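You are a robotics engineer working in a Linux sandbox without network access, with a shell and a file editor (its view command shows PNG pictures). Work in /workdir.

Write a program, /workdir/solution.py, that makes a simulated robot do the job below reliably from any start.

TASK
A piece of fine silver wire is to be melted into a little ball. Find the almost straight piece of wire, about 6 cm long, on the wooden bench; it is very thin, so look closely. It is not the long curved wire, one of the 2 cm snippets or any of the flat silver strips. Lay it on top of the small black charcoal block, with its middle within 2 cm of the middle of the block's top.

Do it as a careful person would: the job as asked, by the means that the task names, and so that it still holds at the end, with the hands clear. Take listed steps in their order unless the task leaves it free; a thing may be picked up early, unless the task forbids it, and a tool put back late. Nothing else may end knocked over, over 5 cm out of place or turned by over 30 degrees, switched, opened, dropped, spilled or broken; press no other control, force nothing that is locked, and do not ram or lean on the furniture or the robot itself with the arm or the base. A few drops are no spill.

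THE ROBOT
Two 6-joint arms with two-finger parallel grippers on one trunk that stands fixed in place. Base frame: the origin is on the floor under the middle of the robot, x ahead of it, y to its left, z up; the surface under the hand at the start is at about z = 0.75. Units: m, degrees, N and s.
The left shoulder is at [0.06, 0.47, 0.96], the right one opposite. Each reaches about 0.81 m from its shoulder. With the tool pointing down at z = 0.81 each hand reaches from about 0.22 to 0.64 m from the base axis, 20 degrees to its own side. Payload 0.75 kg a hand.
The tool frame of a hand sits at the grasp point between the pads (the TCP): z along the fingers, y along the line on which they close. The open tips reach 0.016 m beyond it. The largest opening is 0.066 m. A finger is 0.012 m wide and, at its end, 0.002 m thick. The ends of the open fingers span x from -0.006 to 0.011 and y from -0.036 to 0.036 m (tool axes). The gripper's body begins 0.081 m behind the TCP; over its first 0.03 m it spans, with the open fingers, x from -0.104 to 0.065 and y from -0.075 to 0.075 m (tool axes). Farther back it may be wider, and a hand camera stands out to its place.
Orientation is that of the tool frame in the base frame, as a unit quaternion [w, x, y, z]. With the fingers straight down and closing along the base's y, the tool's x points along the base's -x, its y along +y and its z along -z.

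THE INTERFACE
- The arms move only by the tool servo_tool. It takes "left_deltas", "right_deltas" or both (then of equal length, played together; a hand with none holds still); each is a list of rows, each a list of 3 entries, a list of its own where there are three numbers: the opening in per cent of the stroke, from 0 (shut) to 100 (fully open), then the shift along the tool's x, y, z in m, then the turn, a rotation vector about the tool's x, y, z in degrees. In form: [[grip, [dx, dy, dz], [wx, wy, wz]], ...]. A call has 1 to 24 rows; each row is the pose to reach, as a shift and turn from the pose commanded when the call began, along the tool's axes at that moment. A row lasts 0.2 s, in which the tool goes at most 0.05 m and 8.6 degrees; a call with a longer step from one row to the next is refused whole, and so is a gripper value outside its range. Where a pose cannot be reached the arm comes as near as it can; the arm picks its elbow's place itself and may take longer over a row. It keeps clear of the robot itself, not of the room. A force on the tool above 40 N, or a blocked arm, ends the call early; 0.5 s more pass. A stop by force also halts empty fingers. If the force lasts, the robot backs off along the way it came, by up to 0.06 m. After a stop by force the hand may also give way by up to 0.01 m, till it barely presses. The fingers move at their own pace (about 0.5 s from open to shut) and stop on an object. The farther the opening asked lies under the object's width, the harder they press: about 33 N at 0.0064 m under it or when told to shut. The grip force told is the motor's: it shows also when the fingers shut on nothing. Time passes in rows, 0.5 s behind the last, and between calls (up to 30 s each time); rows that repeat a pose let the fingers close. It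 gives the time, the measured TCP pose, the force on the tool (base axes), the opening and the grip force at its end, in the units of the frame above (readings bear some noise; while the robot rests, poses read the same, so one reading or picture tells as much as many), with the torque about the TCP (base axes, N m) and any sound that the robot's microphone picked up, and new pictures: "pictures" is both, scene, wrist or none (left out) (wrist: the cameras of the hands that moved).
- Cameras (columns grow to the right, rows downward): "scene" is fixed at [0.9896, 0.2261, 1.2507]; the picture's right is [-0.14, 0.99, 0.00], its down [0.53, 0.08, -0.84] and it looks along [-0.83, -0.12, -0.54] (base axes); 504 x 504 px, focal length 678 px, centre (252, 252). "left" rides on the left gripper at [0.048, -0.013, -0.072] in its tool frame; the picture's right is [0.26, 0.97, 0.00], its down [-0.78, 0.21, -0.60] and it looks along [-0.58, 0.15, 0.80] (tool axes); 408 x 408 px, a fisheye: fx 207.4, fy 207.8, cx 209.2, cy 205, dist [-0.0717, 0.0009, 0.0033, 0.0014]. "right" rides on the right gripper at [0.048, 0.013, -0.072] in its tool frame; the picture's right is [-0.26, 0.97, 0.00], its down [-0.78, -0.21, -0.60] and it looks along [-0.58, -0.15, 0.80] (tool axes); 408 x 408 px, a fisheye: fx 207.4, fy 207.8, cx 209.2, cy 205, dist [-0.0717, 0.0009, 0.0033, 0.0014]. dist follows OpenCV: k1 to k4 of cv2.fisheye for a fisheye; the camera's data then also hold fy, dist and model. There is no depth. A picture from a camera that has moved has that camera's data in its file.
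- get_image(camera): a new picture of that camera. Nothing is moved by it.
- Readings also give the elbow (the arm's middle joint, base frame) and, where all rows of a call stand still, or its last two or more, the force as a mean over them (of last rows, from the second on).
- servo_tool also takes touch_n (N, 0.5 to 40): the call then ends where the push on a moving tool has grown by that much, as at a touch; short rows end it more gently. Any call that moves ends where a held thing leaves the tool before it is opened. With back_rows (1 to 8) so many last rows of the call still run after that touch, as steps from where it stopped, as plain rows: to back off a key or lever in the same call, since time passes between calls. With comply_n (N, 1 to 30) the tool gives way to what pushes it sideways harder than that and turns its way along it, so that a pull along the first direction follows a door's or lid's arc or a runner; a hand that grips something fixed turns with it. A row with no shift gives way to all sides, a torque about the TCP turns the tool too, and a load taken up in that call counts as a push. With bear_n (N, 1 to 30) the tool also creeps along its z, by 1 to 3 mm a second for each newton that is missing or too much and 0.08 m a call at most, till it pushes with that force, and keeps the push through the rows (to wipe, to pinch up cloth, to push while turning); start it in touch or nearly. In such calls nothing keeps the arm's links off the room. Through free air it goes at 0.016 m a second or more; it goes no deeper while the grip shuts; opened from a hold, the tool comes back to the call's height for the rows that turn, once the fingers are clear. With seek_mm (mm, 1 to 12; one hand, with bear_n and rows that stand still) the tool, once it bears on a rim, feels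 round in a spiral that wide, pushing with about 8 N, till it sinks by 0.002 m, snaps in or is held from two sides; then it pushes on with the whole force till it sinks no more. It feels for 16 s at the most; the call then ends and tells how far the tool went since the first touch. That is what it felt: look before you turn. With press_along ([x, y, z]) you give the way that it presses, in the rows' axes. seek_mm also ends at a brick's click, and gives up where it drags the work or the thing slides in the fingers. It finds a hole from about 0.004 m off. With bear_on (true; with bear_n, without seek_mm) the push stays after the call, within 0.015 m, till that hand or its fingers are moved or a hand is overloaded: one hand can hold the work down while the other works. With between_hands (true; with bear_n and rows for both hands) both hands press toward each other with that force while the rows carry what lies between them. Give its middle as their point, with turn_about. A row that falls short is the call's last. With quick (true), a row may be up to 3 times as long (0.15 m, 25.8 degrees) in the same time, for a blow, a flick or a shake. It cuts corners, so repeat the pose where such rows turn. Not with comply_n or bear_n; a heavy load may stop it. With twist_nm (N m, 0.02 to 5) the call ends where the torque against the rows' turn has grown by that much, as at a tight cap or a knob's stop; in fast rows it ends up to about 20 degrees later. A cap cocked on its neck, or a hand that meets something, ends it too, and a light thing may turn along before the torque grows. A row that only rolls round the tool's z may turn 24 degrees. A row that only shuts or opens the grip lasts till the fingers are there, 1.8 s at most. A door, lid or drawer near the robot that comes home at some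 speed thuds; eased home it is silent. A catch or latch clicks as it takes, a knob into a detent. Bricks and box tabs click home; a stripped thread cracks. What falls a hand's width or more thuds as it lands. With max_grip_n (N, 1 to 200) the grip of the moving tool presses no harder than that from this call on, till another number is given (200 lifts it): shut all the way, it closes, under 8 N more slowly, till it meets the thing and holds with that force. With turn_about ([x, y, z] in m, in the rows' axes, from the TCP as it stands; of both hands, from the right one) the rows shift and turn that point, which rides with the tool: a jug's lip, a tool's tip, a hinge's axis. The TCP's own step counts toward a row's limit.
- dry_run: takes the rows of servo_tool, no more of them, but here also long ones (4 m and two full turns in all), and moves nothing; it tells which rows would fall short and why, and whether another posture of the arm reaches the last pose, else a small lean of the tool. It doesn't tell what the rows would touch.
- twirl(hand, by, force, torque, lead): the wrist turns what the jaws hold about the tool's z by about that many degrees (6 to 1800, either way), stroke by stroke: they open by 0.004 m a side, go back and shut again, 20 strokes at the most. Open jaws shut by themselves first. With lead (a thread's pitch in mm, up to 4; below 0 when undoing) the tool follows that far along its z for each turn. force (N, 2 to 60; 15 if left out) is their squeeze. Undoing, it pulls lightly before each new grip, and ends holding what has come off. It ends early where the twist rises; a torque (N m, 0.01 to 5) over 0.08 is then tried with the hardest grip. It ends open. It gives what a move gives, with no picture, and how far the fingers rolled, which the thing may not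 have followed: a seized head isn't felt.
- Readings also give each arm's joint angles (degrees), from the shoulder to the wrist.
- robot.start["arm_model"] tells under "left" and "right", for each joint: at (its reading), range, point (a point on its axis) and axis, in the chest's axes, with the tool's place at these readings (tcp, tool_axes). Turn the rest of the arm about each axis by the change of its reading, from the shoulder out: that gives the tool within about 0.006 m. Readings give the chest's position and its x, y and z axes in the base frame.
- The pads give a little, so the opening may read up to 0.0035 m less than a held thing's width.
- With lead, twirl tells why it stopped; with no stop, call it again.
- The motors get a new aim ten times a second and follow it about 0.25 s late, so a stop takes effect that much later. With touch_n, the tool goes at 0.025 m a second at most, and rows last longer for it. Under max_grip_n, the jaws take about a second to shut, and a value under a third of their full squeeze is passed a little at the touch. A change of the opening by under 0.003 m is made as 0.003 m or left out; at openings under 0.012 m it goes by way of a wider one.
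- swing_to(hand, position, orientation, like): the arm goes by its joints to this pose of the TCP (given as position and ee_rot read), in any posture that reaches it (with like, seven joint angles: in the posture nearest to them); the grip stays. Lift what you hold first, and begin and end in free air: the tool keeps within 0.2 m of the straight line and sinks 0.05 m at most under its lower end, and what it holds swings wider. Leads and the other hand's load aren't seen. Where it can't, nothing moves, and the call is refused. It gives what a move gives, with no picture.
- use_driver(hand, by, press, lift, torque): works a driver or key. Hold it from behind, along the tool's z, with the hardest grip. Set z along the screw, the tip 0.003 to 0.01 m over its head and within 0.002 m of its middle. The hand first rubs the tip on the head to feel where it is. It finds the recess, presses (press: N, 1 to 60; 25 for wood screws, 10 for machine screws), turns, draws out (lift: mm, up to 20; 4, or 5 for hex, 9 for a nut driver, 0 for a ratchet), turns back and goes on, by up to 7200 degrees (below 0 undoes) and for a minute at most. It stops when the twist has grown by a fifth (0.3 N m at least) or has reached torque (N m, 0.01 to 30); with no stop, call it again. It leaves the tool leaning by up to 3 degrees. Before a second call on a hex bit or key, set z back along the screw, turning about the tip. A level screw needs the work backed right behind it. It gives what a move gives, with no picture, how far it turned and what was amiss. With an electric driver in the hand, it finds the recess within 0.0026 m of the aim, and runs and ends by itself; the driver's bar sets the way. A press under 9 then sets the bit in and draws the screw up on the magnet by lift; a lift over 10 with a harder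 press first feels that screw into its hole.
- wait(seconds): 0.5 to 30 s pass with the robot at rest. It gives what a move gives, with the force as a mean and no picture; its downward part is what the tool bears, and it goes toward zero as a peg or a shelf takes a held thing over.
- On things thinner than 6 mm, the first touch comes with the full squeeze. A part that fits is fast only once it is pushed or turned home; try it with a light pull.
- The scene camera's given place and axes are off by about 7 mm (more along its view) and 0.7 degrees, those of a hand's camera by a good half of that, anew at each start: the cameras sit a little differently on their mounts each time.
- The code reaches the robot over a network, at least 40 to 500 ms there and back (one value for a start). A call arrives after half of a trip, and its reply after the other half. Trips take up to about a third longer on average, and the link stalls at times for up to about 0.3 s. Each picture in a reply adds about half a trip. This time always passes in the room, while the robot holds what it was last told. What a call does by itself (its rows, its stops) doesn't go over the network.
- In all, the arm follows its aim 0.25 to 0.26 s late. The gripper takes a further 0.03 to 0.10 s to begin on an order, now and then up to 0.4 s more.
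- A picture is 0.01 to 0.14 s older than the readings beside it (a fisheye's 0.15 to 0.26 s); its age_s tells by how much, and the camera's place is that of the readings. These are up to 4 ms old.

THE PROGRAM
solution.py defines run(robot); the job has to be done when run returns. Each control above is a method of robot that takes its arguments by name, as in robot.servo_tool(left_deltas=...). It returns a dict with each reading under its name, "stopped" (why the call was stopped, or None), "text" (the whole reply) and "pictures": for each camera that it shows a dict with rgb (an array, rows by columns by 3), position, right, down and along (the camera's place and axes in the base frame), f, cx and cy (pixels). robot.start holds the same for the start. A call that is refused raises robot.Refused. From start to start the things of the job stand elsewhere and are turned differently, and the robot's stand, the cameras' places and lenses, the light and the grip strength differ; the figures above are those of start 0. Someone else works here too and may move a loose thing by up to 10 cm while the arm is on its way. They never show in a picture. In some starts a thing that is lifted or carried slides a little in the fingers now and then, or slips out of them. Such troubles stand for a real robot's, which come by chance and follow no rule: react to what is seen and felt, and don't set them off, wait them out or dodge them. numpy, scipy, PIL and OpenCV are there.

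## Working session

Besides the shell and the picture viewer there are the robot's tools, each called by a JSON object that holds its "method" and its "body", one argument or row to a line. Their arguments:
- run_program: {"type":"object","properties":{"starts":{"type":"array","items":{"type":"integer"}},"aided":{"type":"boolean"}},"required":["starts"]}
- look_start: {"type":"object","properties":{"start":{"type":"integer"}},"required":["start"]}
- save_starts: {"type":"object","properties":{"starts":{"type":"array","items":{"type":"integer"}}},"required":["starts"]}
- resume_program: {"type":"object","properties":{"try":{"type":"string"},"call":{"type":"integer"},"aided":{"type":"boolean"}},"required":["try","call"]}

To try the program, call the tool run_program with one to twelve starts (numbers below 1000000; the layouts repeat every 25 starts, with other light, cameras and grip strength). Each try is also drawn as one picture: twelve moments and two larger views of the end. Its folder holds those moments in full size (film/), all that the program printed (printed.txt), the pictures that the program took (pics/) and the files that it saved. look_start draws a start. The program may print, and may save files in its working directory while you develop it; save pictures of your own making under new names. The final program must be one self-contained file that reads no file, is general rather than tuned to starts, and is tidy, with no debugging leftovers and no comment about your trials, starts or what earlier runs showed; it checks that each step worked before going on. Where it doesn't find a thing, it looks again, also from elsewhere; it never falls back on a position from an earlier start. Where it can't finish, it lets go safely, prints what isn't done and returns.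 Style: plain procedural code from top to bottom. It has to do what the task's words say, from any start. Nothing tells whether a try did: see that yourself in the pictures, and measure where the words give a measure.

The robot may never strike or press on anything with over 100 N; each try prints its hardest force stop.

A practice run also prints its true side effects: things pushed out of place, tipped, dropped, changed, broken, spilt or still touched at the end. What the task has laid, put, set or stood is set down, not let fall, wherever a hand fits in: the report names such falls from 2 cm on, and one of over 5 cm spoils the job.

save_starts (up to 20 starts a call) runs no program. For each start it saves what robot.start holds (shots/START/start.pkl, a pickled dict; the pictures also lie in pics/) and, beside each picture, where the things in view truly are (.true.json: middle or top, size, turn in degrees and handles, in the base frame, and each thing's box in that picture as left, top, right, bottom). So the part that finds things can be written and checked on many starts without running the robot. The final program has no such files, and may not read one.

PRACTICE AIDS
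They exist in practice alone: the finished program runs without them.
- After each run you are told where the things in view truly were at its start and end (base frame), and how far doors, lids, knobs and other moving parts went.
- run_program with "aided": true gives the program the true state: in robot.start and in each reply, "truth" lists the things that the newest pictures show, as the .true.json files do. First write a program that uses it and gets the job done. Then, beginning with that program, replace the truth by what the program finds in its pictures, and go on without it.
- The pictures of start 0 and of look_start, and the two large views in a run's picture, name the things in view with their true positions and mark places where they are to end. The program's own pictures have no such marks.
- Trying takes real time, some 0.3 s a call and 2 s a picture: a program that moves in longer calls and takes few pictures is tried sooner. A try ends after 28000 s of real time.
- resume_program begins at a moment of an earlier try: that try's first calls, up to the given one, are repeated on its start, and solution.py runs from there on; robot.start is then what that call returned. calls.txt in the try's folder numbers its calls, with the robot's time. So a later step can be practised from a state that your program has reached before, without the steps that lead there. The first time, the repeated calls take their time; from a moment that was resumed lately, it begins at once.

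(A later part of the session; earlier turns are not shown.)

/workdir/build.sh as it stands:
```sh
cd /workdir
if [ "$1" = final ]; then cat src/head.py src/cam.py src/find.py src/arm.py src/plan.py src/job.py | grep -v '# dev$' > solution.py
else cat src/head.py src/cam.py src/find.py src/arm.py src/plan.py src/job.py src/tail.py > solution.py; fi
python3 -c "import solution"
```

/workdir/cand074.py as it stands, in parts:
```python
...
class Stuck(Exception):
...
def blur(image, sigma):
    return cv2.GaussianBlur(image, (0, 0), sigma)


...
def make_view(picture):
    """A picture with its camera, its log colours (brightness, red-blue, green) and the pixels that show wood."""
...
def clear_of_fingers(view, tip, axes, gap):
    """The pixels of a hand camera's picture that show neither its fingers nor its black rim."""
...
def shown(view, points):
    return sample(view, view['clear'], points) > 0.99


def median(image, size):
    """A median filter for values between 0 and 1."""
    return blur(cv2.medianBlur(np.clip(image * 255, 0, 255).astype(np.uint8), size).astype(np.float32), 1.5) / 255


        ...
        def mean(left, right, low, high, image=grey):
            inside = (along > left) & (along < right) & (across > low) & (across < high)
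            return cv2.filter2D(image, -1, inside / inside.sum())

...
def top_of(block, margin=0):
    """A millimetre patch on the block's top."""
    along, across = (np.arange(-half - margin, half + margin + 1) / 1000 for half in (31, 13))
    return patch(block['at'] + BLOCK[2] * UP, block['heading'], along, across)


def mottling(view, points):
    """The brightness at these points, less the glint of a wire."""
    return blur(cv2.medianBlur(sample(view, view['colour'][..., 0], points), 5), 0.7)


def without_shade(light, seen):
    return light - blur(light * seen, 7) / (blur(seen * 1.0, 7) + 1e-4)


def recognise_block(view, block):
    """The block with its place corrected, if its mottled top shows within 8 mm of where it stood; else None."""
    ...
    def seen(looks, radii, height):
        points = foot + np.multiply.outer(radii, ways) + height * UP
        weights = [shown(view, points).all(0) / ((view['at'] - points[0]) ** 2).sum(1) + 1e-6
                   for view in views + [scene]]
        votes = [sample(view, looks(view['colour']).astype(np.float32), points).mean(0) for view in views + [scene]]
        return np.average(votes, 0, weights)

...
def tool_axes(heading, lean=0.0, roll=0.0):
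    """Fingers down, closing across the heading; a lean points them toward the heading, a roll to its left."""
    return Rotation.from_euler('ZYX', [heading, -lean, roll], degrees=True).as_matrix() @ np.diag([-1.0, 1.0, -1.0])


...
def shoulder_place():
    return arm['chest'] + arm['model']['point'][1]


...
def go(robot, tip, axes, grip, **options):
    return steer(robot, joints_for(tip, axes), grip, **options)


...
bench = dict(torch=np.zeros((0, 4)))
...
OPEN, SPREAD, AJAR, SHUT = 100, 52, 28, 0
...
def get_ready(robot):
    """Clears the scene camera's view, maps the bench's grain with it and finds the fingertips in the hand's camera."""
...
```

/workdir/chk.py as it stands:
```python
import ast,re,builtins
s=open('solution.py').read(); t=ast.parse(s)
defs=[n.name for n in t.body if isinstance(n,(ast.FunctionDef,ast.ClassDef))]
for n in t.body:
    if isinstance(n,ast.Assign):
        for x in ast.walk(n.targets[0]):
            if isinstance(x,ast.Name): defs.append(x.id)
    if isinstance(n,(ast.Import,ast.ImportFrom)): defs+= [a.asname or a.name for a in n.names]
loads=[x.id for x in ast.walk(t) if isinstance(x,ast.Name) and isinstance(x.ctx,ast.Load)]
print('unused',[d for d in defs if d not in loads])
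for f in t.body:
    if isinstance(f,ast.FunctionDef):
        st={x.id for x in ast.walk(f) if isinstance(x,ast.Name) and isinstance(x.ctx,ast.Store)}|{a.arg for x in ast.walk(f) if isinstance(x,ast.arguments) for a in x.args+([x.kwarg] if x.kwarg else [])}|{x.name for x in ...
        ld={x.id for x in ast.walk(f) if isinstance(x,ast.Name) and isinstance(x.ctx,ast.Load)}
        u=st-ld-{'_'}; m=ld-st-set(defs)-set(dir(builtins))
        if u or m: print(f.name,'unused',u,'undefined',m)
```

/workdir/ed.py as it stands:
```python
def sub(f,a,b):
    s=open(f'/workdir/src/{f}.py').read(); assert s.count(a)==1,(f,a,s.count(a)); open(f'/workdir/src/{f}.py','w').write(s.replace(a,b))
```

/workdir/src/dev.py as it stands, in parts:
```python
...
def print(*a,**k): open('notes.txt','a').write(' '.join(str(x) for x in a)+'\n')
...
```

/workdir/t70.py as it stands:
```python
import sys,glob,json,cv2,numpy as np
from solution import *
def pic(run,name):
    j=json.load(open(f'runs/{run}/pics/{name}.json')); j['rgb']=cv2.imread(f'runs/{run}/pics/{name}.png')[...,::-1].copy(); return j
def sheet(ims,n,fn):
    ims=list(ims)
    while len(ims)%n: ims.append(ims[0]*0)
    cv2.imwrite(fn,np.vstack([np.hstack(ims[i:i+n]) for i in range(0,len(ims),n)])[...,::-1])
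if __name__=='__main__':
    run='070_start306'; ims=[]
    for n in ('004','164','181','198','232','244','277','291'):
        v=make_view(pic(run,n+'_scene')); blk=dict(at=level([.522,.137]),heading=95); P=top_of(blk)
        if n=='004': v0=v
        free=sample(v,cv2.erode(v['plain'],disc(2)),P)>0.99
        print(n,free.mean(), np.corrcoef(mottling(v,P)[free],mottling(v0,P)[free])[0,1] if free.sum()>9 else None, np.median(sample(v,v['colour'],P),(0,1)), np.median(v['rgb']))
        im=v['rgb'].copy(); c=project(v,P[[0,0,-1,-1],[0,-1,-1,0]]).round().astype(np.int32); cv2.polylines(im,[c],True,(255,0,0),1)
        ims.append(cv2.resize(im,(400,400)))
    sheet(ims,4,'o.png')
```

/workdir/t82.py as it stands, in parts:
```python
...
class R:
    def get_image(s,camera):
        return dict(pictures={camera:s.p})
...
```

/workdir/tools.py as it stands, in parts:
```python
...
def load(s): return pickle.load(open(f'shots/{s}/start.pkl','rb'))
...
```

{"method": "run_program", "body": {
  "starts": [421,220,1012]
}}

```text
start 421: the program ran to its end; ended at 50 s after 35 calls; force stops 0; side effects: desk lamp was pushed out of place; picture: runs/076_start421/film.png
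truly, at the start (base frame, m): short silver wire middle [0.319, 0.15, 0.75], turned -90.0 degrees; charcoal block middle [0.496, 0.111, 0.76], turned 43.0 degrees; brass tweezers arm middle [0.439, 0.327, 0.755], turned to -0.0 degrees (shut 0.0, open 4.0); brass tweezers middle [0.44, 0.321, 0.755], turned 46.0 degrees; short silver offcut middle [0.394, 0.328, 0.75], turned -90.0 degrees; long silver offcut middle [0.38, 0.331, 0.75], turned -90.0 degrees; soldering pick middle [0.434, 0.277, 0.754], turned 43.0 degrees; silver star plate middle [0.486, 0.276, 0.75], turned -90.0 degrees; third hand arm middle [0.59, 0.401, 0.818], turned to 0.0 degrees (shut -25.0, open 50.0); third hand jaw middle [0.58, 0.439, 0.826], turned to -0.0 degrees (shut 0.0, open 10.0); silver bezel strip middle [0.328, 0.304, 0.751], turned -90.0 degrees; first silver bezel strip bend middle [0.336, 0.286, 0.75], turned to 0.0 degrees (shut 0.0, open 80.0); silver star plate middle [0.464, 0.244, 0.75], turned -90.0 degrees; second silver bezel strip bend middle [0.345, 0.27, 0.75], turned to 0.0 degrees (shut 0.0, open 80.0); third silver bezel strip bend middle [0.352, 0.254, 0.751], turned to 0.0 degrees (shut 0.0, open 80.0); third hand swivel middle [0.61, 0.371, 0.818], turned to 0.0 degrees (shut -80.0, open 80.0)
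truly, at the end (base frame, m): short silver wire middle [0.319, 0.15, 0.75], turned -90.0 degrees; charcoal block middle [0.496, 0.111, 0.76], turned 43.0 degrees; fourth silver bezel strip bend middle [0.358, 0.241, 0.752], turned to 0.0 degrees (shut 0.0, open 80.0); third silver bezel strip bend middle [0.352, 0.254, 0.751], turned to 0.0 degrees (shut 0.0, open 80.0); second silver bezel strip bend middle [0.345, 0.27, 0.75], turned to 0.0 degrees (shut 0.0, open 80.0); soldering pick middle [0.434, 0.277, 0.754], turned 43.0 degrees; first silver bezel strip bend middle [0.336, 0.286, 0.75], turned to 0.0 degrees (shut 0.0, open 80.0); silver star plate middle [0.47, 0.215, 0.75], turned -90.0 degrees; silver star plate middle [0.464, 0.244, 0.75], turned -90.0 degrees; silver bezel strip middle [0.328, 0.304, 0.751], turned -90.0 degrees; brass tweezers middle [0.44, 0.321, 0.755], turned 46.0 degrees; short silver offcut middle [0.394, 0.328, 0.75], turned -90.0 degrees; long silver offcut middle [0.38, 0.331, 0.75], turned -90.0 degrees; brass tweezers arm middle [0.439, 0.327, 0.755], turned to -0.0 degrees (shut 0.0, open 4.0); silver star plate middle [0.486, 0.276, 0.75], turned -90.0 degrees; butane blowtorch middle [0.585, 0.041, 0.821], turned -90.0 degrees
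truly, parts that move: brass tweezers arm turns from 0 (shut) to 4 (open) degrees: -0 at the start, -0 to -0 on the way, -0 at the end; third hand arm turns from -25 (shut) to 50 (open) degrees: 0 at the start, 0 to 0 on the way, 0 at the end; third hand jaw turns from 0 (shut) to 10 (open) degrees: -0 at the start, -0 to -0 on the way, -0 at the end; first silver bezel strip bend turns from 0 (shut) to 80 (open) degrees: 0 at the start, 0 to 0 on the way, 0 at the end; second silver bezel strip bend turns from 0 (shut) to 80 (open) degrees: 0 at the start, 0 to 0 on the way, 0 at the end; third silver bezel strip bend turns from 0 (shut) to 80 (open) degrees: 0 at the start, 0 to 0 on the way, 0 at the end; third hand swivel turns from -80 (shut) to 80 (open) degrees: 0 at the start, 0 to 0 on the way, 0 at the end; copper tongs arm turns from 0 (shut) to 9 (open) degrees: -0 at the start, -0 to -0 on the way, -0 at the end
[0.492 0.1   0.75 ] 0.5850263237953186 [ 0.00151023 -0.00225842  0.00786202] [-1.33570202  0.98928152  0.39433852] {'at': array([0.24476214, 0.        , 0.75      ]), 'heading': np.float64(-0.5376000891236632)}

start 220: the program ran to its end; ended at 51 s after 34 calls; force stops 0; side effects: none; picture: runs/076_start220/film.png
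truly, at the start (base frame, m): charcoal block middle [0.558, 0.109, 0.76], turned -81.0 degrees; fourth silver bezel strip bend middle [0.358, 0.191, 0.752], turned to 0.0 degrees (shut 0.0, open 80.0); third silver bezel strip bend middle [0.352, 0.204, 0.751], turned to 0.0 degrees (shut 0.0, open 80.0); soldering pick middle [0.434, 0.227, 0.754], turned 43.0 degrees; second silver bezel strip bend middle [0.345, 0.22, 0.75], turned to 0.0 degrees (shut 0.0, open 80.0); first silver bezel strip bend middle [0.336, 0.236, 0.75], turned to 0.0 degrees (shut 0.0, open 80.0); thin silver offcut middle [0.447, 0.136, 0.75], turned -90.0 degrees; purple stone middle [0.466, 0.192, 0.752], turned -90.0 degrees; brass tweezers middle [0.44, 0.271, 0.755], turned 46.0 degrees; silver star plate middle [0.464, 0.193, 0.75], turned -90.0 degrees; silver bezel strip middle [0.328, 0.254, 0.751], turned -90.0 degrees; silver star plate middle [0.47, 0.165, 0.75], turned -90.0 degrees; short silver offcut middle [0.394, 0.278, 0.75], turned -90.0 degrees; long silver offcut middle [0.38, 0.281, 0.75], turned -90.0 degrees; brass tweezers arm middle [0.439, 0.277, 0.755], turned to -0.0 degrees (shut 0.0, open 4.0); silver star plate middle [0.487, 0.226, 0.75], turned -90.0 degrees
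truly, at the end (base frame, m): charcoal block middle [0.558, 0.109, 0.76], turned -81.0 degrees; soldering pick middle [0.434, 0.227, 0.754], turned 43.0 degrees; fourth silver bezel strip bend middle [0.358, 0.191, 0.752], turned to 0.0 degrees (shut 0.0, open 80.0); third silver bezel strip bend middle [0.352, 0.204, 0.751], turned to 0.0 degrees (shut 0.0, open 80.0); second silver bezel strip bend middle [0.345, 0.22, 0.75], turned to 0.0 degrees (shut 0.0, open 80.0); first silver bezel strip bend middle [0.336, 0.236, 0.75], turned to 0.0 degrees (shut 0.0, open 80.0); brass tweezers middle [0.44, 0.271, 0.755], turned 46.0 degrees; short silver offcut middle [0.394, 0.278, 0.75], turned -90.0 degrees; silver bezel strip middle [0.328, 0.254, 0.751], turned -90.0 degrees; long silver offcut middle [0.38, 0.281, 0.75], turned -90.0 degrees; purple stone middle [0.466, 0.192, 0.752], turned -90.0 degrees; brass tweezers arm middle [0.439, 0.277, 0.755], turned to -0.0 degrees (shut 0.0, open 4.0); silver star plate middle [0.464, 0.193, 0.75], turned -90.0 degrees; silver star plate middle [0.47, 0.165, 0.75], turned -90.0 degrees; silver star plate middle [0.487, 0.226, 0.75], turned -90.0 degrees; third long silver wire bend middle [0.394, 0.05, 0.75], turned to -0.0 degrees (shut 0.0, open 80.0)
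truly, parts that move: fourth silver bezel strip bend turns from 0 (shut) to 80 (open) degrees: 0 at the start, 0 to 0 on the way, 0 at the end; third silver bezel strip bend turns from 0 (shut) to 80 (open) degrees: 0 at the start, 0 to 0 on the way, 0 at the end; second silver bezel strip bend turns from 0 (shut) to 80 (open) degrees: 0 at the start, 0 to 0 on the way, 0 at the end; first silver bezel strip bend turns from 0 (shut) to 80 (open) degrees: 0 at the start, 0 to 0 on the way, 0 at the end; brass tweezers arm turns from 0 (shut) to 4 (open) degrees: -0 at the start, -0 to -0 on the way, -0 at the end; copper tongs arm turns from 0 (shut) to 9 (open) degrees: -0 at the start, -0 to -0 on the way, -0 at the end; pickle pot dial turns from 0 (shut) to 90 (open) degrees: 0 at the start, 0 to 0 on the way, 0 at the end; vice crank turns from 0 (shut) to 3420 (open) degrees: 0 at the start, 0 to 0 on the way, 0 at the end
[0.56  0.104 0.75 ] 0.3560400605201721 [-0.00078492 -0.01619517  0.00343645] [-0.22953058  0.82376359  1.98163134] {'at': array([0.24628193, 0.        , 0.75      ]), 'heading': np.float64(-0.488264094436836)}

start 1012: the program ran to its end; ended at 53 s after 36 calls; force stops 0; side effects: none; picture: runs/076_start1012/film.png
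truly, at the start (base frame, m): short silver wire middle [0.406, 0.025, 0.751], turned -89.0 degrees; charcoal block middle [0.457, 0.107, 0.76], turned -120.0 degrees; fourth silver bezel strip bend middle [0.358, 0.191, 0.752], turned to 0.0 degrees (shut 0.0, open 80.0); third silver bezel strip bend middle [0.352, 0.204, 0.751], turned to 0.0 degrees (shut 0.0, open 80.0); second silver bezel strip bend middle [0.345, 0.22, 0.75], turned to 0.0 degrees (shut 0.0, open 80.0); first silver bezel strip bend middle [0.336, 0.236, 0.75], turned to 0.0 degrees (shut 0.0, open 80.0); long silver wire middle [0.403, 0.146, 0.75], turned -90.0 degrees; silver bezel strip middle [0.328, 0.254, 0.751], turned -90.0 degrees; soldering pick middle [0.434, 0.227, 0.754], turned 43.0 degrees; thin silver offcut middle [0.447, 0.136, 0.75], turned -90.0 degrees; long silver offcut middle [0.38, 0.281, 0.75], turned -90.0 degrees; steel bench block middle [0.35, -0.25, 0.76], turned -86.0 degrees; brass tweezers middle [0.44, 0.271, 0.755], turned 46.0 degrees; purple stone middle [0.466, 0.193, 0.752], turned -90.0 degrees; silver star plate middle [0.464, 0.194, 0.75], turned -90.0 degrees; silver star plate middle [0.47, 0.165, 0.75], turned -90.0 degrees
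truly, at the end (base frame, m): short silver wire middle [0.406, 0.025, 0.751], turned -89.0 degrees; charcoal block middle [0.457, 0.107, 0.76], turned -120.0 degrees; soldering pick middle [0.434, 0.227, 0.754], turned 43.0 degrees; fourth silver bezel strip bend middle [0.358, 0.191, 0.752], turned to 0.0 degrees (shut 0.0, open 80.0); third silver bezel strip bend middle [0.352, 0.204, 0.751], turned to 0.0 degrees (shut 0.0, open 80.0); second silver bezel strip bend middle [0.345, 0.22, 0.75], turned to 0.0 degrees (shut 0.0, open 80.0); first silver bezel strip bend middle [0.336, 0.236, 0.75], turned to 0.0 degrees (shut 0.0, open 80.0); brass tweezers middle [0.44, 0.271, 0.755], turned 46.0 degrees; short silver offcut middle [0.394, 0.278, 0.75], turned -90.0 degrees; silver bezel strip middle [0.328, 0.254, 0.751], turned -90.0 degrees; long silver offcut middle [0.38, 0.281, 0.75], turned -90.0 degrees; purple stone middle [0.466, 0.193, 0.752], turned -90.0 degrees; silver star plate middle [0.464, 0.194, 0.75], turned -90.0 degrees; brass tweezers arm middle [0.439, 0.277, 0.755], turned to -0.0 degrees (shut 0.0, open 4.0); silver star plate middle [0.47, 0.165, 0.75], turned -90.0 degrees; silver star plate middle [0.486, 0.226, 0.75], turned -90.0 degrees
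truly, parts that move: fourth silver bezel strip bend turns from 0 (shut) to 80 (open) degrees: 0 at the start, 0 to 0 on the way, 0 at the end; third silver bezel strip bend turns from 0 (shut) to 80 (open) degrees: 0 at the start, 0 to 0 on the way, 0 at the end; second silver bezel strip bend turns from 0 (shut) to 80 (open) degrees: 0 at the start, 0 to 0 on the way, 0 at the end; first silver bezel strip bend turns from 0 (shut) to 80 (open) degrees: 0 at the start, 0 to 0 on the way, 0 at the end; copper tongs arm turns from 0 (shut) to 9 (open) degrees: -0 at the start, -0 to -0 on the way, -0 at the end; pickle pot dial turns from 0 (shut) to 90 (open) degrees: 0 at the start, 0 to 0 on the way, 0 at the end; torch igniter button slides from 0 (shut) to 5 (open) mm: -0 at the start, -0 to -0 on the way, -0 at the end; torch gas knob turns from 0 (shut) to 120 (open) degrees: 0 at the start, 0 to 0 on the way, 0 at the end
[0.455 0.103 0.75 ] 0.7376006245613098 [-0.00797214 -0.00518434 -0.00125921] [-3.84442436  0.10494184 -2.61656519] {'at': array([0.24406258, 0.        , 0.75      ]), 'heading': np.float64(-0.17160144318088652)}
```

```bash
cd /workdir; cp final073.py solution.py; grep -l lamp shots/*/pics/*.true.json | head -20; python3 - <<'E'
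import json,glob
for f in sorted(glob.glob('/workdir/shots/*/pics/*.true.json')):
    j=json.load(open(f)); L=j if isinstance(j,list) else [v for v in j.values() if isinstance(v,list)][0]
    for t in L:
        if 'lamp' in t['name']: print(f.split('shots/')[1],t)
E
cat runs/076_start421/calls.txt | head -8; cat > t90.py <<'E'
from t70 import *
ims=[]
for s in ('421','220','1012'):
    f=sorted(glob.glob(f'runs/076_start{s}/pics/00[1-9]_scene.png'))[0]; ims.append(cv2.resize(cv2.imread(f)[...,::-1],(500,500)))
for s in ('1017','502','518'):
    im=cv2.imread(f'shots/{s}/pics/000_scene.png')[...,::-1]; ims.append(cv2.resize((255*(im/255)**.7).astype('u1'),(500,500)))
sheet(ims,3,'o.png')
E
python3 t90.py
```

```text
1 2.2 s servo_tool
2 5.8 s servo_tool
3 5.9 s get_image
4 11.5 s servo_tool
5 12.9 s servo_tool
6 13.0 s get_image
7 14.5 s servo_tool
8 14.6 s get_image
```

View /workdir/o.png

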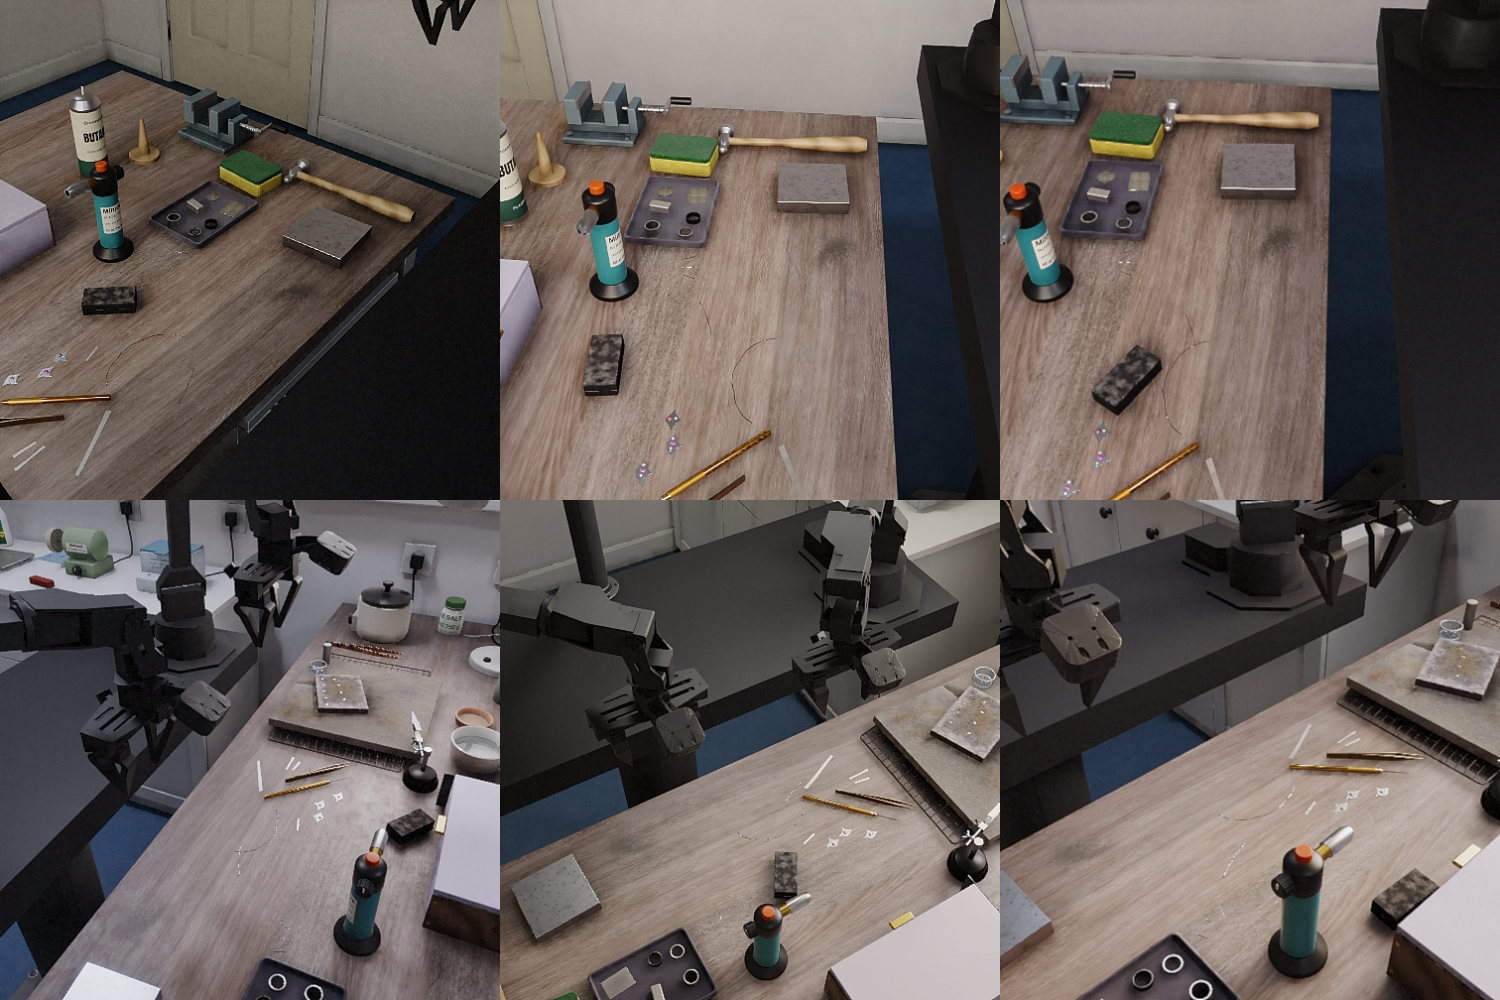

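```bash
cd /workdir; cat > t91.py <<'E'
from t70 import *
import os
C=[]
for f in glob.glob('shots/*/pics/000_scene.json')+glob.glob('runs/0[4-7]*/pics/000_scene.json'):
    j=json.load(open(f)); A=np.array([j['right'],j['down'],j['along']]); l=A@(np.array([.55,.75,1.15])-j['position']); px=l[:2]/l[2]*j['f']
    if l[2]>0: C.append((round(float(np.abs(px).max()/j['cx']),2),tuple(j['position']),f))
C=sorted({c[1]:c for c in C}.values()); ims=[]
for c in C[:6]:
    print(c); j=json.load(open(c[2])); j['rgb']=cv2.imread(c[2][:-4]+'png')[...,::-1].copy(); v=make_view(j); im=(255*(j['rgb']/255)**.7).astype('u1').copy()
    ims.append(cv2.resize(im,(600,600)))
sheet(ims,3,'o.png')
E
python3 t91.py; python3 - <<'E'
import cv2,numpy as np,glob
ims=[cv2.resize(cv2.imread(f),(400,400)) for f in sorted(glob.glob('/workdir/runs/076_start421/film/*.png'))[:2]]
ims+=[cv2.resize(cv2.imread(sorted(glob.glob(f'/workdir/runs/076_start{s}/pics/*_left.png'))[k]),(400,400)) for s in ('421','220') for k in (2,3,4)]
cv2.imwrite('/workdir/o2.png',(255*(np.vstack([np.hstack(ims[:4]),np.hstack(ims[4:])])/255)**.7).astype('u1'))
E
```

```text
(1.04, (0.6185, -0.4467, 1.3505), 'shots/1017/pics/000_scene.json')
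(1.13, (0.6777, -0.4653, 1.2673), 'runs/068_start218/pics/000_scene.json')
(1.13, (0.7342, -0.369, 1.3535), 'runs/062_start17/pics/000_scene.json')
(1.17, (0.6442, -0.3844, 1.3547), 'runs/072_start318/pics/000_scene.json')
(1.3, (0.7293, -0.4985, 1.7833), 'runs/069_start243/pics/000_scene.json')
(1.42, (0.7579, -0.3827, 1.3704), 'runs/065_start3/pics/000_scene.json')
```

View /workdir/o.png

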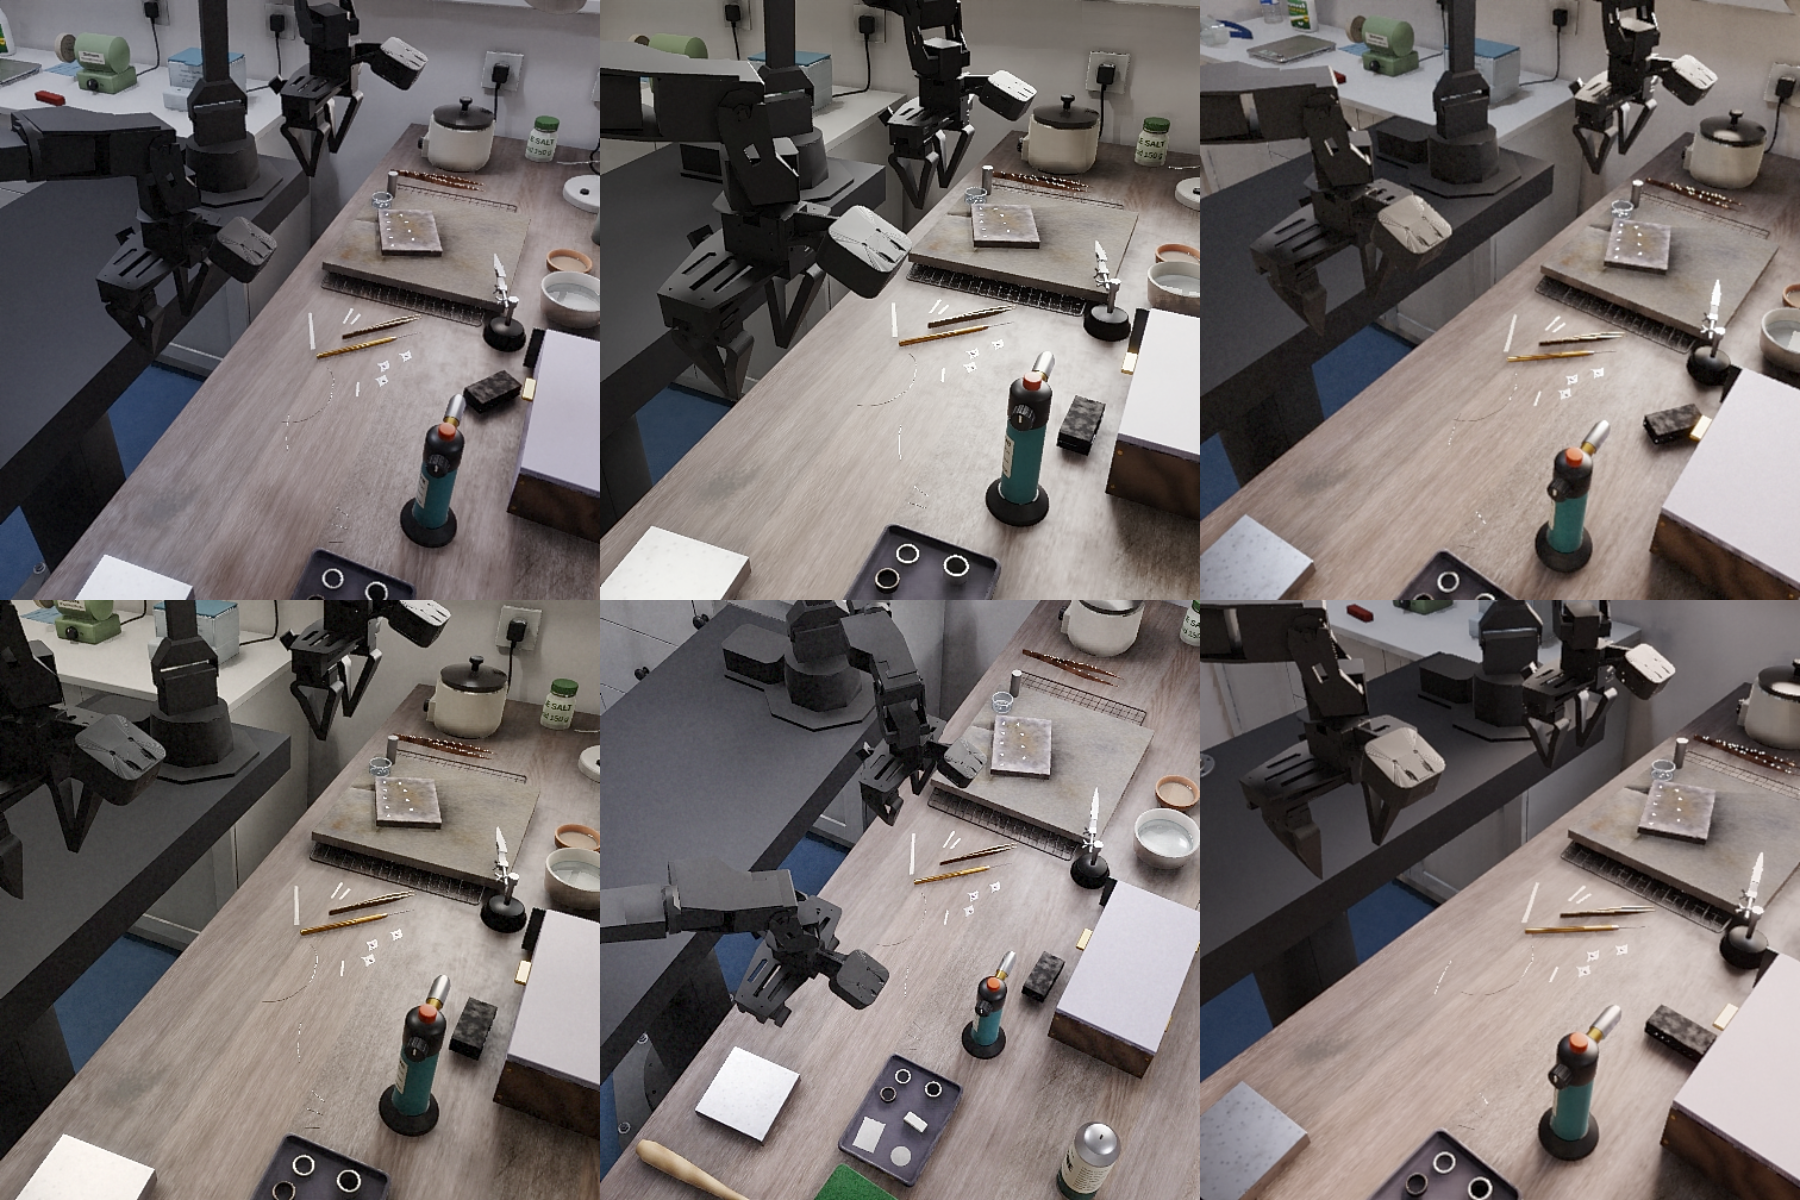

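```bash
cd /workdir; python3 - <<'E'
from ed import sub
sub('job',"""    if np.linalg.norm((start['pictures']['scene']['position'] - shoulder_place())[:2]) < 0.45:
        go(robot, np.array([0.36, 0.74, 1.03]), tool_axes(42), OPEN)  # the camera looks past the shoulder
    else:
        go(robot, np.array([0.3, 0.45, 1.03]), tool_axes(0), OPEN)
    bench['scene'] = make_view(robot.get_image(camera='scene')['pictures']['scene'])
""","""    rest, eye = np.array([0.3, 0.45, 1.0]), start['pictures']['scene']['position']
    arm_in_view = eye[0] < 0.5 and eye[1] > 0.3
    go(robot, rest, tool_axes(0), OPEN)
    if arm_in_view:  # out to the left, low and close to the shoulder, since the lamp hangs over that side
        go(robot, np.array([0.24, 0.77, 0.93]), tool_axes(60), OPEN)
    bench['scene'] = make_view(robot.get_image(camera='scene')['pictures']['scene'])
    if arm_in_view:
        go(robot, rest, tool_axes(0), OPEN)
""".replace('0.45, 1.0]','0.45, 1.03]'))
sub('find',"""    for i, j in np.ndindex(17, 17):
        box = np.s_[i:i + 27, j:j + 63]
        if seen[box].mean() > 0.3:
""","""    speckle = np.abs(blur(light, 1) - blur(light, 3))  # wood and shadows have far less of it
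    for i, j in np.ndindex(17, 17):
        box = np.s_[i:i + 27, j:j + 63]
        if seen[box].mean() > 0.3 and np.median(speckle[box][seen[box]]) > 0.033:
""")
E
sh build.sh final; python3 chk.py; cp solution.py cand074.py
cat > t92.py <<'E'
from t70 import *
import pickle,os
v=make_view(pic('../shots/1017','000_scene'))
for px in ((466,10),(490,160)):
    r=v['axes']@np.r_[(np.array(px)-v['c'])/v['f'],1]; print([np.round(v['at']+r*(y-v['at'][1])/r[1],2).tolist() for y in (.5,.65,.8,.9)])
def sp(view,block):
    P=top_of(block,8); seen=shown(view,P); light=without_shade(mottling(view,P),seen); s=np.abs(blur(light,1)-blur(light,3))[8:-8,8:-8][seen[8:-8,8:-8]]
    return np.median(s) if len(s) else np.nan
b,keep=pickle.load(open('c421.pkl','rb')); B=b['block']
for k in ('483','648','658','660'):
    print(k,'true %.3f'%sp(keep[k],B),'ghost',[round(float(sp(keep[k],dict(B,at=B['at']+d))),3) for d in ([-.006,-.038,0],[0,-.043,0],[.01,-.03,0])])
out=[]
for d in sorted(glob.glob('runs/07[12]_start*'))+sorted(glob.glob('runs/06[789]_start*')):
    if not os.path.exists(d+'/log.pkl'): continue
    LOG=pickle.load(open(d+'/log.pkl','rb')); bs=sorted(glob.glob(d+'/bench*.pkl'),key=lambda f:int(f.split('bench')[-1][:-4]))
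    blk=pickle.load(open(bs[-1],'rb'))['block']; k0=int(bs[-1].split('bench')[-1][:-4])
    for k,r in enumerate(LOG):
        if k>k0 and 'view' in r:
            pos,axes,gap,tip=r['pose']; T=pos+axes@tip
            if np.linalg.norm((T-blk['at'])[:2])>0.075 or k<len(LOG)-30: continue
            v=make_view(r['pictures']['left']); v['clear']=clear_of_fingers(v,T,axes,gap); v['at'],v['axes']=r['view']['at'],r['view']['axes']
            out.append([bool(recognise_block(v,blk)),sp(v,blk)])
out=np.array(out); print(len(out),out[:,0].sum(),np.round(np.percentile(out[:,1],[0,2,10,50]),3))
E
python3 t92.py
cat >> solution.py <<'E'


def run(robot):
    get_ready(robot)
E
```

```text
unused ['run']
[[0.57, 0.5, 1.16], [0.57, 0.65, 1.14], [0.56, 0.8, 1.11], [0.56, 0.9, 1.09]]
[[0.67, 0.5, 0.92], [0.68, 0.65, 0.86], [0.69, 0.8, 0.79], [0.7, 0.9, 0.74]]
483 true 0.068 ghost [0.021, 0.018, 0.026]
648 true 0.076 ghost [0.018, 0.014, 0.021]
658 true 0.071 ghost [0.018, 0.014, 0.021]
660 true 0.069 ghost [0.014, 0.012, 0.019]
88 88.0 [0.048 0.053 0.057 0.064]
```

{"method": "run_program", "body": {
  "starts": [421,220,306]
}}

```text
start 421: the program ran to its end; ended at 16 s after 7 calls; force stops 0; side effects: none; picture: runs/077_start421/film.png
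truly, at the start (base frame, m): short silver wire middle [0.319, 0.15, 0.75], turned -90.0 degrees; charcoal block middle [0.496, 0.111, 0.76], turned 43.0 degrees; brass tweezers arm middle [0.439, 0.327, 0.755], turned to -0.0 degrees (shut 0.0, open 4.0); brass tweezers middle [0.44, 0.321, 0.755], turned 46.0 degrees; short silver offcut middle [0.394, 0.328, 0.75], turned -90.0 degrees; long silver offcut middle [0.38, 0.331, 0.75], turned -90.0 degrees; soldering pick middle [0.434, 0.277, 0.754], turned 43.0 degrees; silver star plate middle [0.486, 0.276, 0.75], turned -90.0 degrees; third hand arm middle [0.59, 0.401, 0.818], turned to 0.0 degrees (shut -25.0, open 50.0); third hand jaw middle [0.58, 0.439, 0.826], turned to -0.0 degrees (shut 0.0, open 10.0); silver bezel strip middle [0.328, 0.304, 0.751], turned -90.0 degrees; first silver bezel strip bend middle [0.336, 0.286, 0.75], turned to 0.0 degrees (shut 0.0, open 80.0); silver star plate middle [0.464, 0.244, 0.75], turned -90.0 degrees; second silver bezel strip bend middle [0.345, 0.27, 0.75], turned to 0.0 degrees (shut 0.0, open 80.0); third silver bezel strip bend middle [0.352, 0.254, 0.751], turned to 0.0 degrees (shut 0.0, open 80.0); third hand swivel middle [0.61, 0.371, 0.818], turned to 0.0 degrees (shut -80.0, open 80.0)
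truly, at the end (base frame, m): short silver wire middle [0.319, 0.15, 0.75], turned -90.0 degrees; charcoal block middle [0.496, 0.111, 0.76], turned 43.0 degrees; torch igniter button middle [0.585, 0.025, 0.897], slid to -0.0 (shut 0.0, open 0.005); torch gas knob middle [0.585, 0.0, 0.875], turned to 0.0 degrees (shut 0.0, open 120.0); third long silver wire bend middle [0.394, 0.1, 0.75], turned to -0.0 degrees (shut 0.0, open 80.0); butane blowtorch middle [0.585, 0.041, 0.821], turned -90.0 degrees; first long silver wire bend middle [0.417, 0.164, 0.75], turned to -0.0 degrees (shut 0.0, open 80.0); thin silver offcut middle [0.447, 0.186, 0.75], turned -90.0 degrees; narrow silver ring middle [0.515, -0.08, 0.756], turned -90.0 degrees; long silver wire middle [0.403, 0.196, 0.75], turned -90.0 degrees; silver star plate middle [0.47, 0.215, 0.75], turned -90.0 degrees; blackened silver ring middle [0.51, -0.112, 0.757], turned -90.0 degrees; wide silver ring middle [0.56, -0.08, 0.76], turned -90.0 degrees; purple stone middle [0.466, 0.243, 0.752], turned -90.0 degrees; silver star plate middle [0.464, 0.244, 0.75], turned -90.0 degrees; fourth silver bezel strip bend middle [0.358, 0.241, 0.752], turned to 0.0 degrees (shut 0.0, open 80.0)
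truly, parts that move: brass tweezers arm turns from 0 (shut) to 4 (open) degrees: -0 at the start, -0 to -0 on the way, -0 at the end; third hand arm turns from -25 (shut) to 50 (open) degrees: 0 at the start, 0 to 0 on the way, 0 at the end; third hand jaw turns from 0 (shut) to 10 (open) degrees: -0 at the start, -0 to -0 on the way, -0 at the end; first silver bezel strip bend turns from 0 (shut) to 80 (open) degrees: 0 at the start, 0 to 0 on the way, 0 at the end; second silver bezel strip bend turns from 0 (shut) to 80 (open) degrees: 0 at the start, 0 to 0 on the way, 0 at the end; third silver bezel strip bend turns from 0 (shut) to 80 (open) degrees: 0 at the start, 0 to 0 on the way, 0 at the end; third hand swivel turns from -80 (shut) to 80 (open) degrees: 0 at the start, 0 to 0 on the way, 0 at the end; copper tongs arm turns from 0 (shut) to 9 (open) degrees: -0 at the start, -0 to -0 on the way, -0 at the end

start 220: the program ran to its end; ended at 17 s after 7 calls; force stops 0; side effects: none; picture: runs/077_start220/film.png
truly, at the start (base frame, m): charcoal block middle [0.558, 0.109, 0.76], turned -81.0 degrees; fourth silver bezel strip bend middle [0.358, 0.191, 0.752], turned to 0.0 degrees (shut 0.0, open 80.0); third silver bezel strip bend middle [0.352, 0.204, 0.751], turned to 0.0 degrees (shut 0.0, open 80.0); soldering pick middle [0.434, 0.227, 0.754], turned 43.0 degrees; second silver bezel strip bend middle [0.345, 0.22, 0.75], turned to 0.0 degrees (shut 0.0, open 80.0); first silver bezel strip bend middle [0.336, 0.236, 0.75], turned to 0.0 degrees (shut 0.0, open 80.0); thin silver offcut middle [0.447, 0.136, 0.75], turned -90.0 degrees; purple stone middle [0.466, 0.192, 0.752], turned -90.0 degrees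; brass tweezers middle [0.44, 0.271, 0.755], turned 46.0 degrees; silver star plate middle [0.464, 0.193, 0.75], turned -90.0 degrees; silver bezel strip middle [0.328, 0.254, 0.751], turned -90.0 degrees; silver star plate middle [0.47, 0.165, 0.75], turned -90.0 degrees; short silver offcut middle [0.394, 0.278, 0.75], turned -90.0 degrees; long silver offcut middle [0.38, 0.281, 0.75], turned -90.0 degrees; brass tweezers arm middle [0.439, 0.277, 0.755], turned to -0.0 degrees (shut 0.0, open 4.0); silver star plate middle [0.487, 0.226, 0.75], turned -90.0 degrees
truly, at the end (base frame, m): charcoal block middle [0.558, 0.109, 0.76], turned -81.0 degrees; torch igniter button middle [0.585, -0.025, 0.897], slid to -0.0 (shut 0.0, open 0.005); torch gas knob middle [0.585, -0.05, 0.875], turned to 0.0 degrees (shut 0.0, open 120.0); thin silver offcut middle [0.447, 0.136, 0.75], turned -90.0 degrees; long silver wire middle [0.403, 0.146, 0.75], turned -90.0 degrees; butane blowtorch middle [0.585, -0.009, 0.821], turned -90.0 degrees; silver star plate middle [0.47, 0.165, 0.75], turned -90.0 degrees; purple stone middle [0.466, 0.192, 0.752], turned -90.0 degrees; fourth silver bezel strip bend middle [0.358, 0.191, 0.752], turned to 0.0 degrees (shut 0.0, open 80.0); silver star plate middle [0.464, 0.193, 0.75], turned -90.0 degrees; soldering pick middle [0.434, 0.227, 0.754], turned 43.0 degrees; third silver bezel strip bend middle [0.352, 0.204, 0.751], turned to 0.0 degrees (shut 0.0, open 80.0); second silver bezel strip bend middle [0.345, 0.22, 0.75], turned to 0.0 degrees (shut 0.0, open 80.0); silver star plate middle [0.487, 0.226, 0.75], turned -90.0 degrees; narrow silver ring middle [0.515, -0.13, 0.756], turned -90.0 degrees; first silver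 bezel strip bend middle [0.336, 0.236, 0.75], turned to 0.0 degrees (shut 0.0, open 80.0)
truly, parts that move: fourth silver bezel strip bend turns from 0 (shut) to 80 (open) degrees: 0 at the start, 0 to 0 on the way, 0 at the end; third silver bezel strip bend turns from 0 (shut) to 80 (open) degrees: 0 at the start, 0 to 0 on the way, 0 at the end; second silver bezel strip bend turns from 0 (shut) to 80 (open) degrees: 0 at the start, 0 to 0 on the way, 0 at the end; first silver bezel strip bend turns from 0 (shut) to 80 (open) degrees: 0 at the start, 0 to 0 on the way, 0 at the end; brass tweezers arm turns from 0 (shut) to 4 (open) degrees: -0 at the start, -0 to -0 on the way, -0 at the end; third hand jaw turns from 0 (shut) to 10 (open) degrees: -0 at the start, -0 to -0 on the way, -0 at the end; pickle pot dial turns from 0 (shut) to 90 (open) degrees: 0 at the start, 0 to 0 on the way, 0 at the end; copper tongs arm turns from 0 (shut) to 9 (open) degrees: -0 at the start, -0 to -0 on the way, -0 at the end

start 306: the program ran to its end; ended at 18 s after 7 calls; force stops 0; side effects: none; picture: runs/077_start306/film.png
truly, at the start (base frame, m): short silver wire middle [0.437, 0.131, 0.75], turned -90.0 degrees; charcoal block middle [0.522, 0.137, 0.76], turned 95.0 degrees; third hand jaw middle [0.58, 0.339, 0.826], turned to -0.0 degrees (shut 0.0, open 10.0); third long silver wire bend middle [0.394, 0.0, 0.75], turned to -0.0 degrees (shut 0.0, open 80.0); third hand arm middle [0.59, 0.301, 0.818], turned to 0.0 degrees (shut -25.0, open 50.0); soldering block middle [0.408, 0.456, 0.786], turned -69.0 degrees; second long silver wire bend middle [0.415, 0.029, 0.75], turned to -0.0 degrees (shut 0.0, open 80.0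); soldering board middle [0.451, 0.465, 0.771], turned -90.0 degrees; third hand swivel middle [0.61, 0.271, 0.818], turned to 0.0 degrees (shut -80.0, open 80.0); wire rack middle [0.443, 0.477, 0.757], turned -90.0 degrees; long silver wire middle [0.403, 0.096, 0.75], turned -90.0 degrees; fourth silver bezel strip bend middle [0.358, 0.141, 0.752], turned to 0.0 degrees (shut 0.0, open 80.0); brass tweezers arm middle [0.439, 0.227, 0.755], turned to -0.0 degrees (shut 0.0, open 4.0); third silver bezel strip bend middle [0.352, 0.154, 0.751], turned to 0.0 degrees (shut 0.0, open 80.0); thin silver offcut middle [0.447, 0.086, 0.75], turned -90.0 degrees; brass tweezers middle [0.44, 0.221, 0.755], turned 46.0 degrees
truly, at the end (base frame, m): short silver wire middle [0.437, 0.131, 0.75], turned -90.0 degrees; charcoal block middle [0.522, 0.137, 0.76], turned 95.0 degrees; thin silver offcut middle [0.447, 0.086, 0.75], turned -90.0 degrees; torch igniter button middle [0.585, -0.075, 0.897], slid to -0.0 (shut 0.0, open 0.005); silver star plate middle [0.47, 0.115, 0.75], turned -90.0 degrees; silver star plate middle [0.464, 0.144, 0.75], turned -90.0 degrees; soldering pick middle [0.434, 0.177, 0.754], turned 43.0 degrees; fourth silver bezel strip bend middle [0.358, 0.141, 0.752], turned to 0.0 degrees (shut 0.0, open 80.0); third silver bezel strip bend middle [0.352, 0.154, 0.751], turned to 0.0 degrees (shut 0.0, open 80.0); torch gas knob middle [0.585, -0.1, 0.875], turned to 0.0 degrees (shut 0.0, open 120.0); butane blowtorch middle [0.585, -0.059, 0.821], turned -90.0 degrees; second silver bezel strip bend middle [0.345, 0.17, 0.75], turned to 0.0 degrees (shut 0.0, open 80.0); silver star plate middle [0.486, 0.176, 0.75], turned -90.0 degrees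; brass tweezers middle [0.44, 0.221, 0.755], turned 46.0 degrees; first silver bezel strip bend middle [0.336, 0.186, 0.75], turned to 0.0 degrees (shut 0.0, open 80.0); brass tweezers arm middle [0.439, 0.227, 0.755], turned to -0.0 degrees (shut 0.0, open 4.0)
truly, parts that move: third hand jaw turns from 0 (shut) to 10 (open) degrees: -0 at the start, -0 to -0 on the way, -0 at the end; third long silver wire bend turns from 0 (shut) to 80 (open) degrees: -0 at the start, -0 to -0 on the way, -0 at the end; third hand arm turns from -25 (shut) to 50 (open) degrees: 0 at the start, 0 to 0 on the way, 0 at the end; second long silver wire bend turns from 0 (shut) to 80 (open) degrees: -0 at the start, -0 to -0 on the way, -0 at the end; third hand swivel turns from -80 (shut) to 80 (open) degrees: 0 at the start, 0 to 0 on the way, 0 at the end; fourth silver bezel strip bend turns from 0 (shut) to 80 (open) degrees: 0 at the start, 0 to 0 on the way, 0 at the end; brass tweezers arm turns from 0 (shut) to 4 (open) degrees: -0 at the start, -0 to -0 on the way, -0 at the end; third silver bezel strip bend turns from 0 (shut) to 80 (open) degrees: 0 at the start, 0 to 0 on the way, 0 at the end
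```

```bash
cd /workdir; cp cand074.py solution.py; python3 - <<'E'
import cv2,numpy as np,glob
cv2.imwrite('o.png',np.hstack([cv2.resize(cv2.imread(sorted(glob.glob(d+'/pics/00[1-9]_scene.png'))[0]),(450,450)) for d in sorted(glob.glob('runs/*_start*'))[-3:]]))
E
```

```text
(no output)
```

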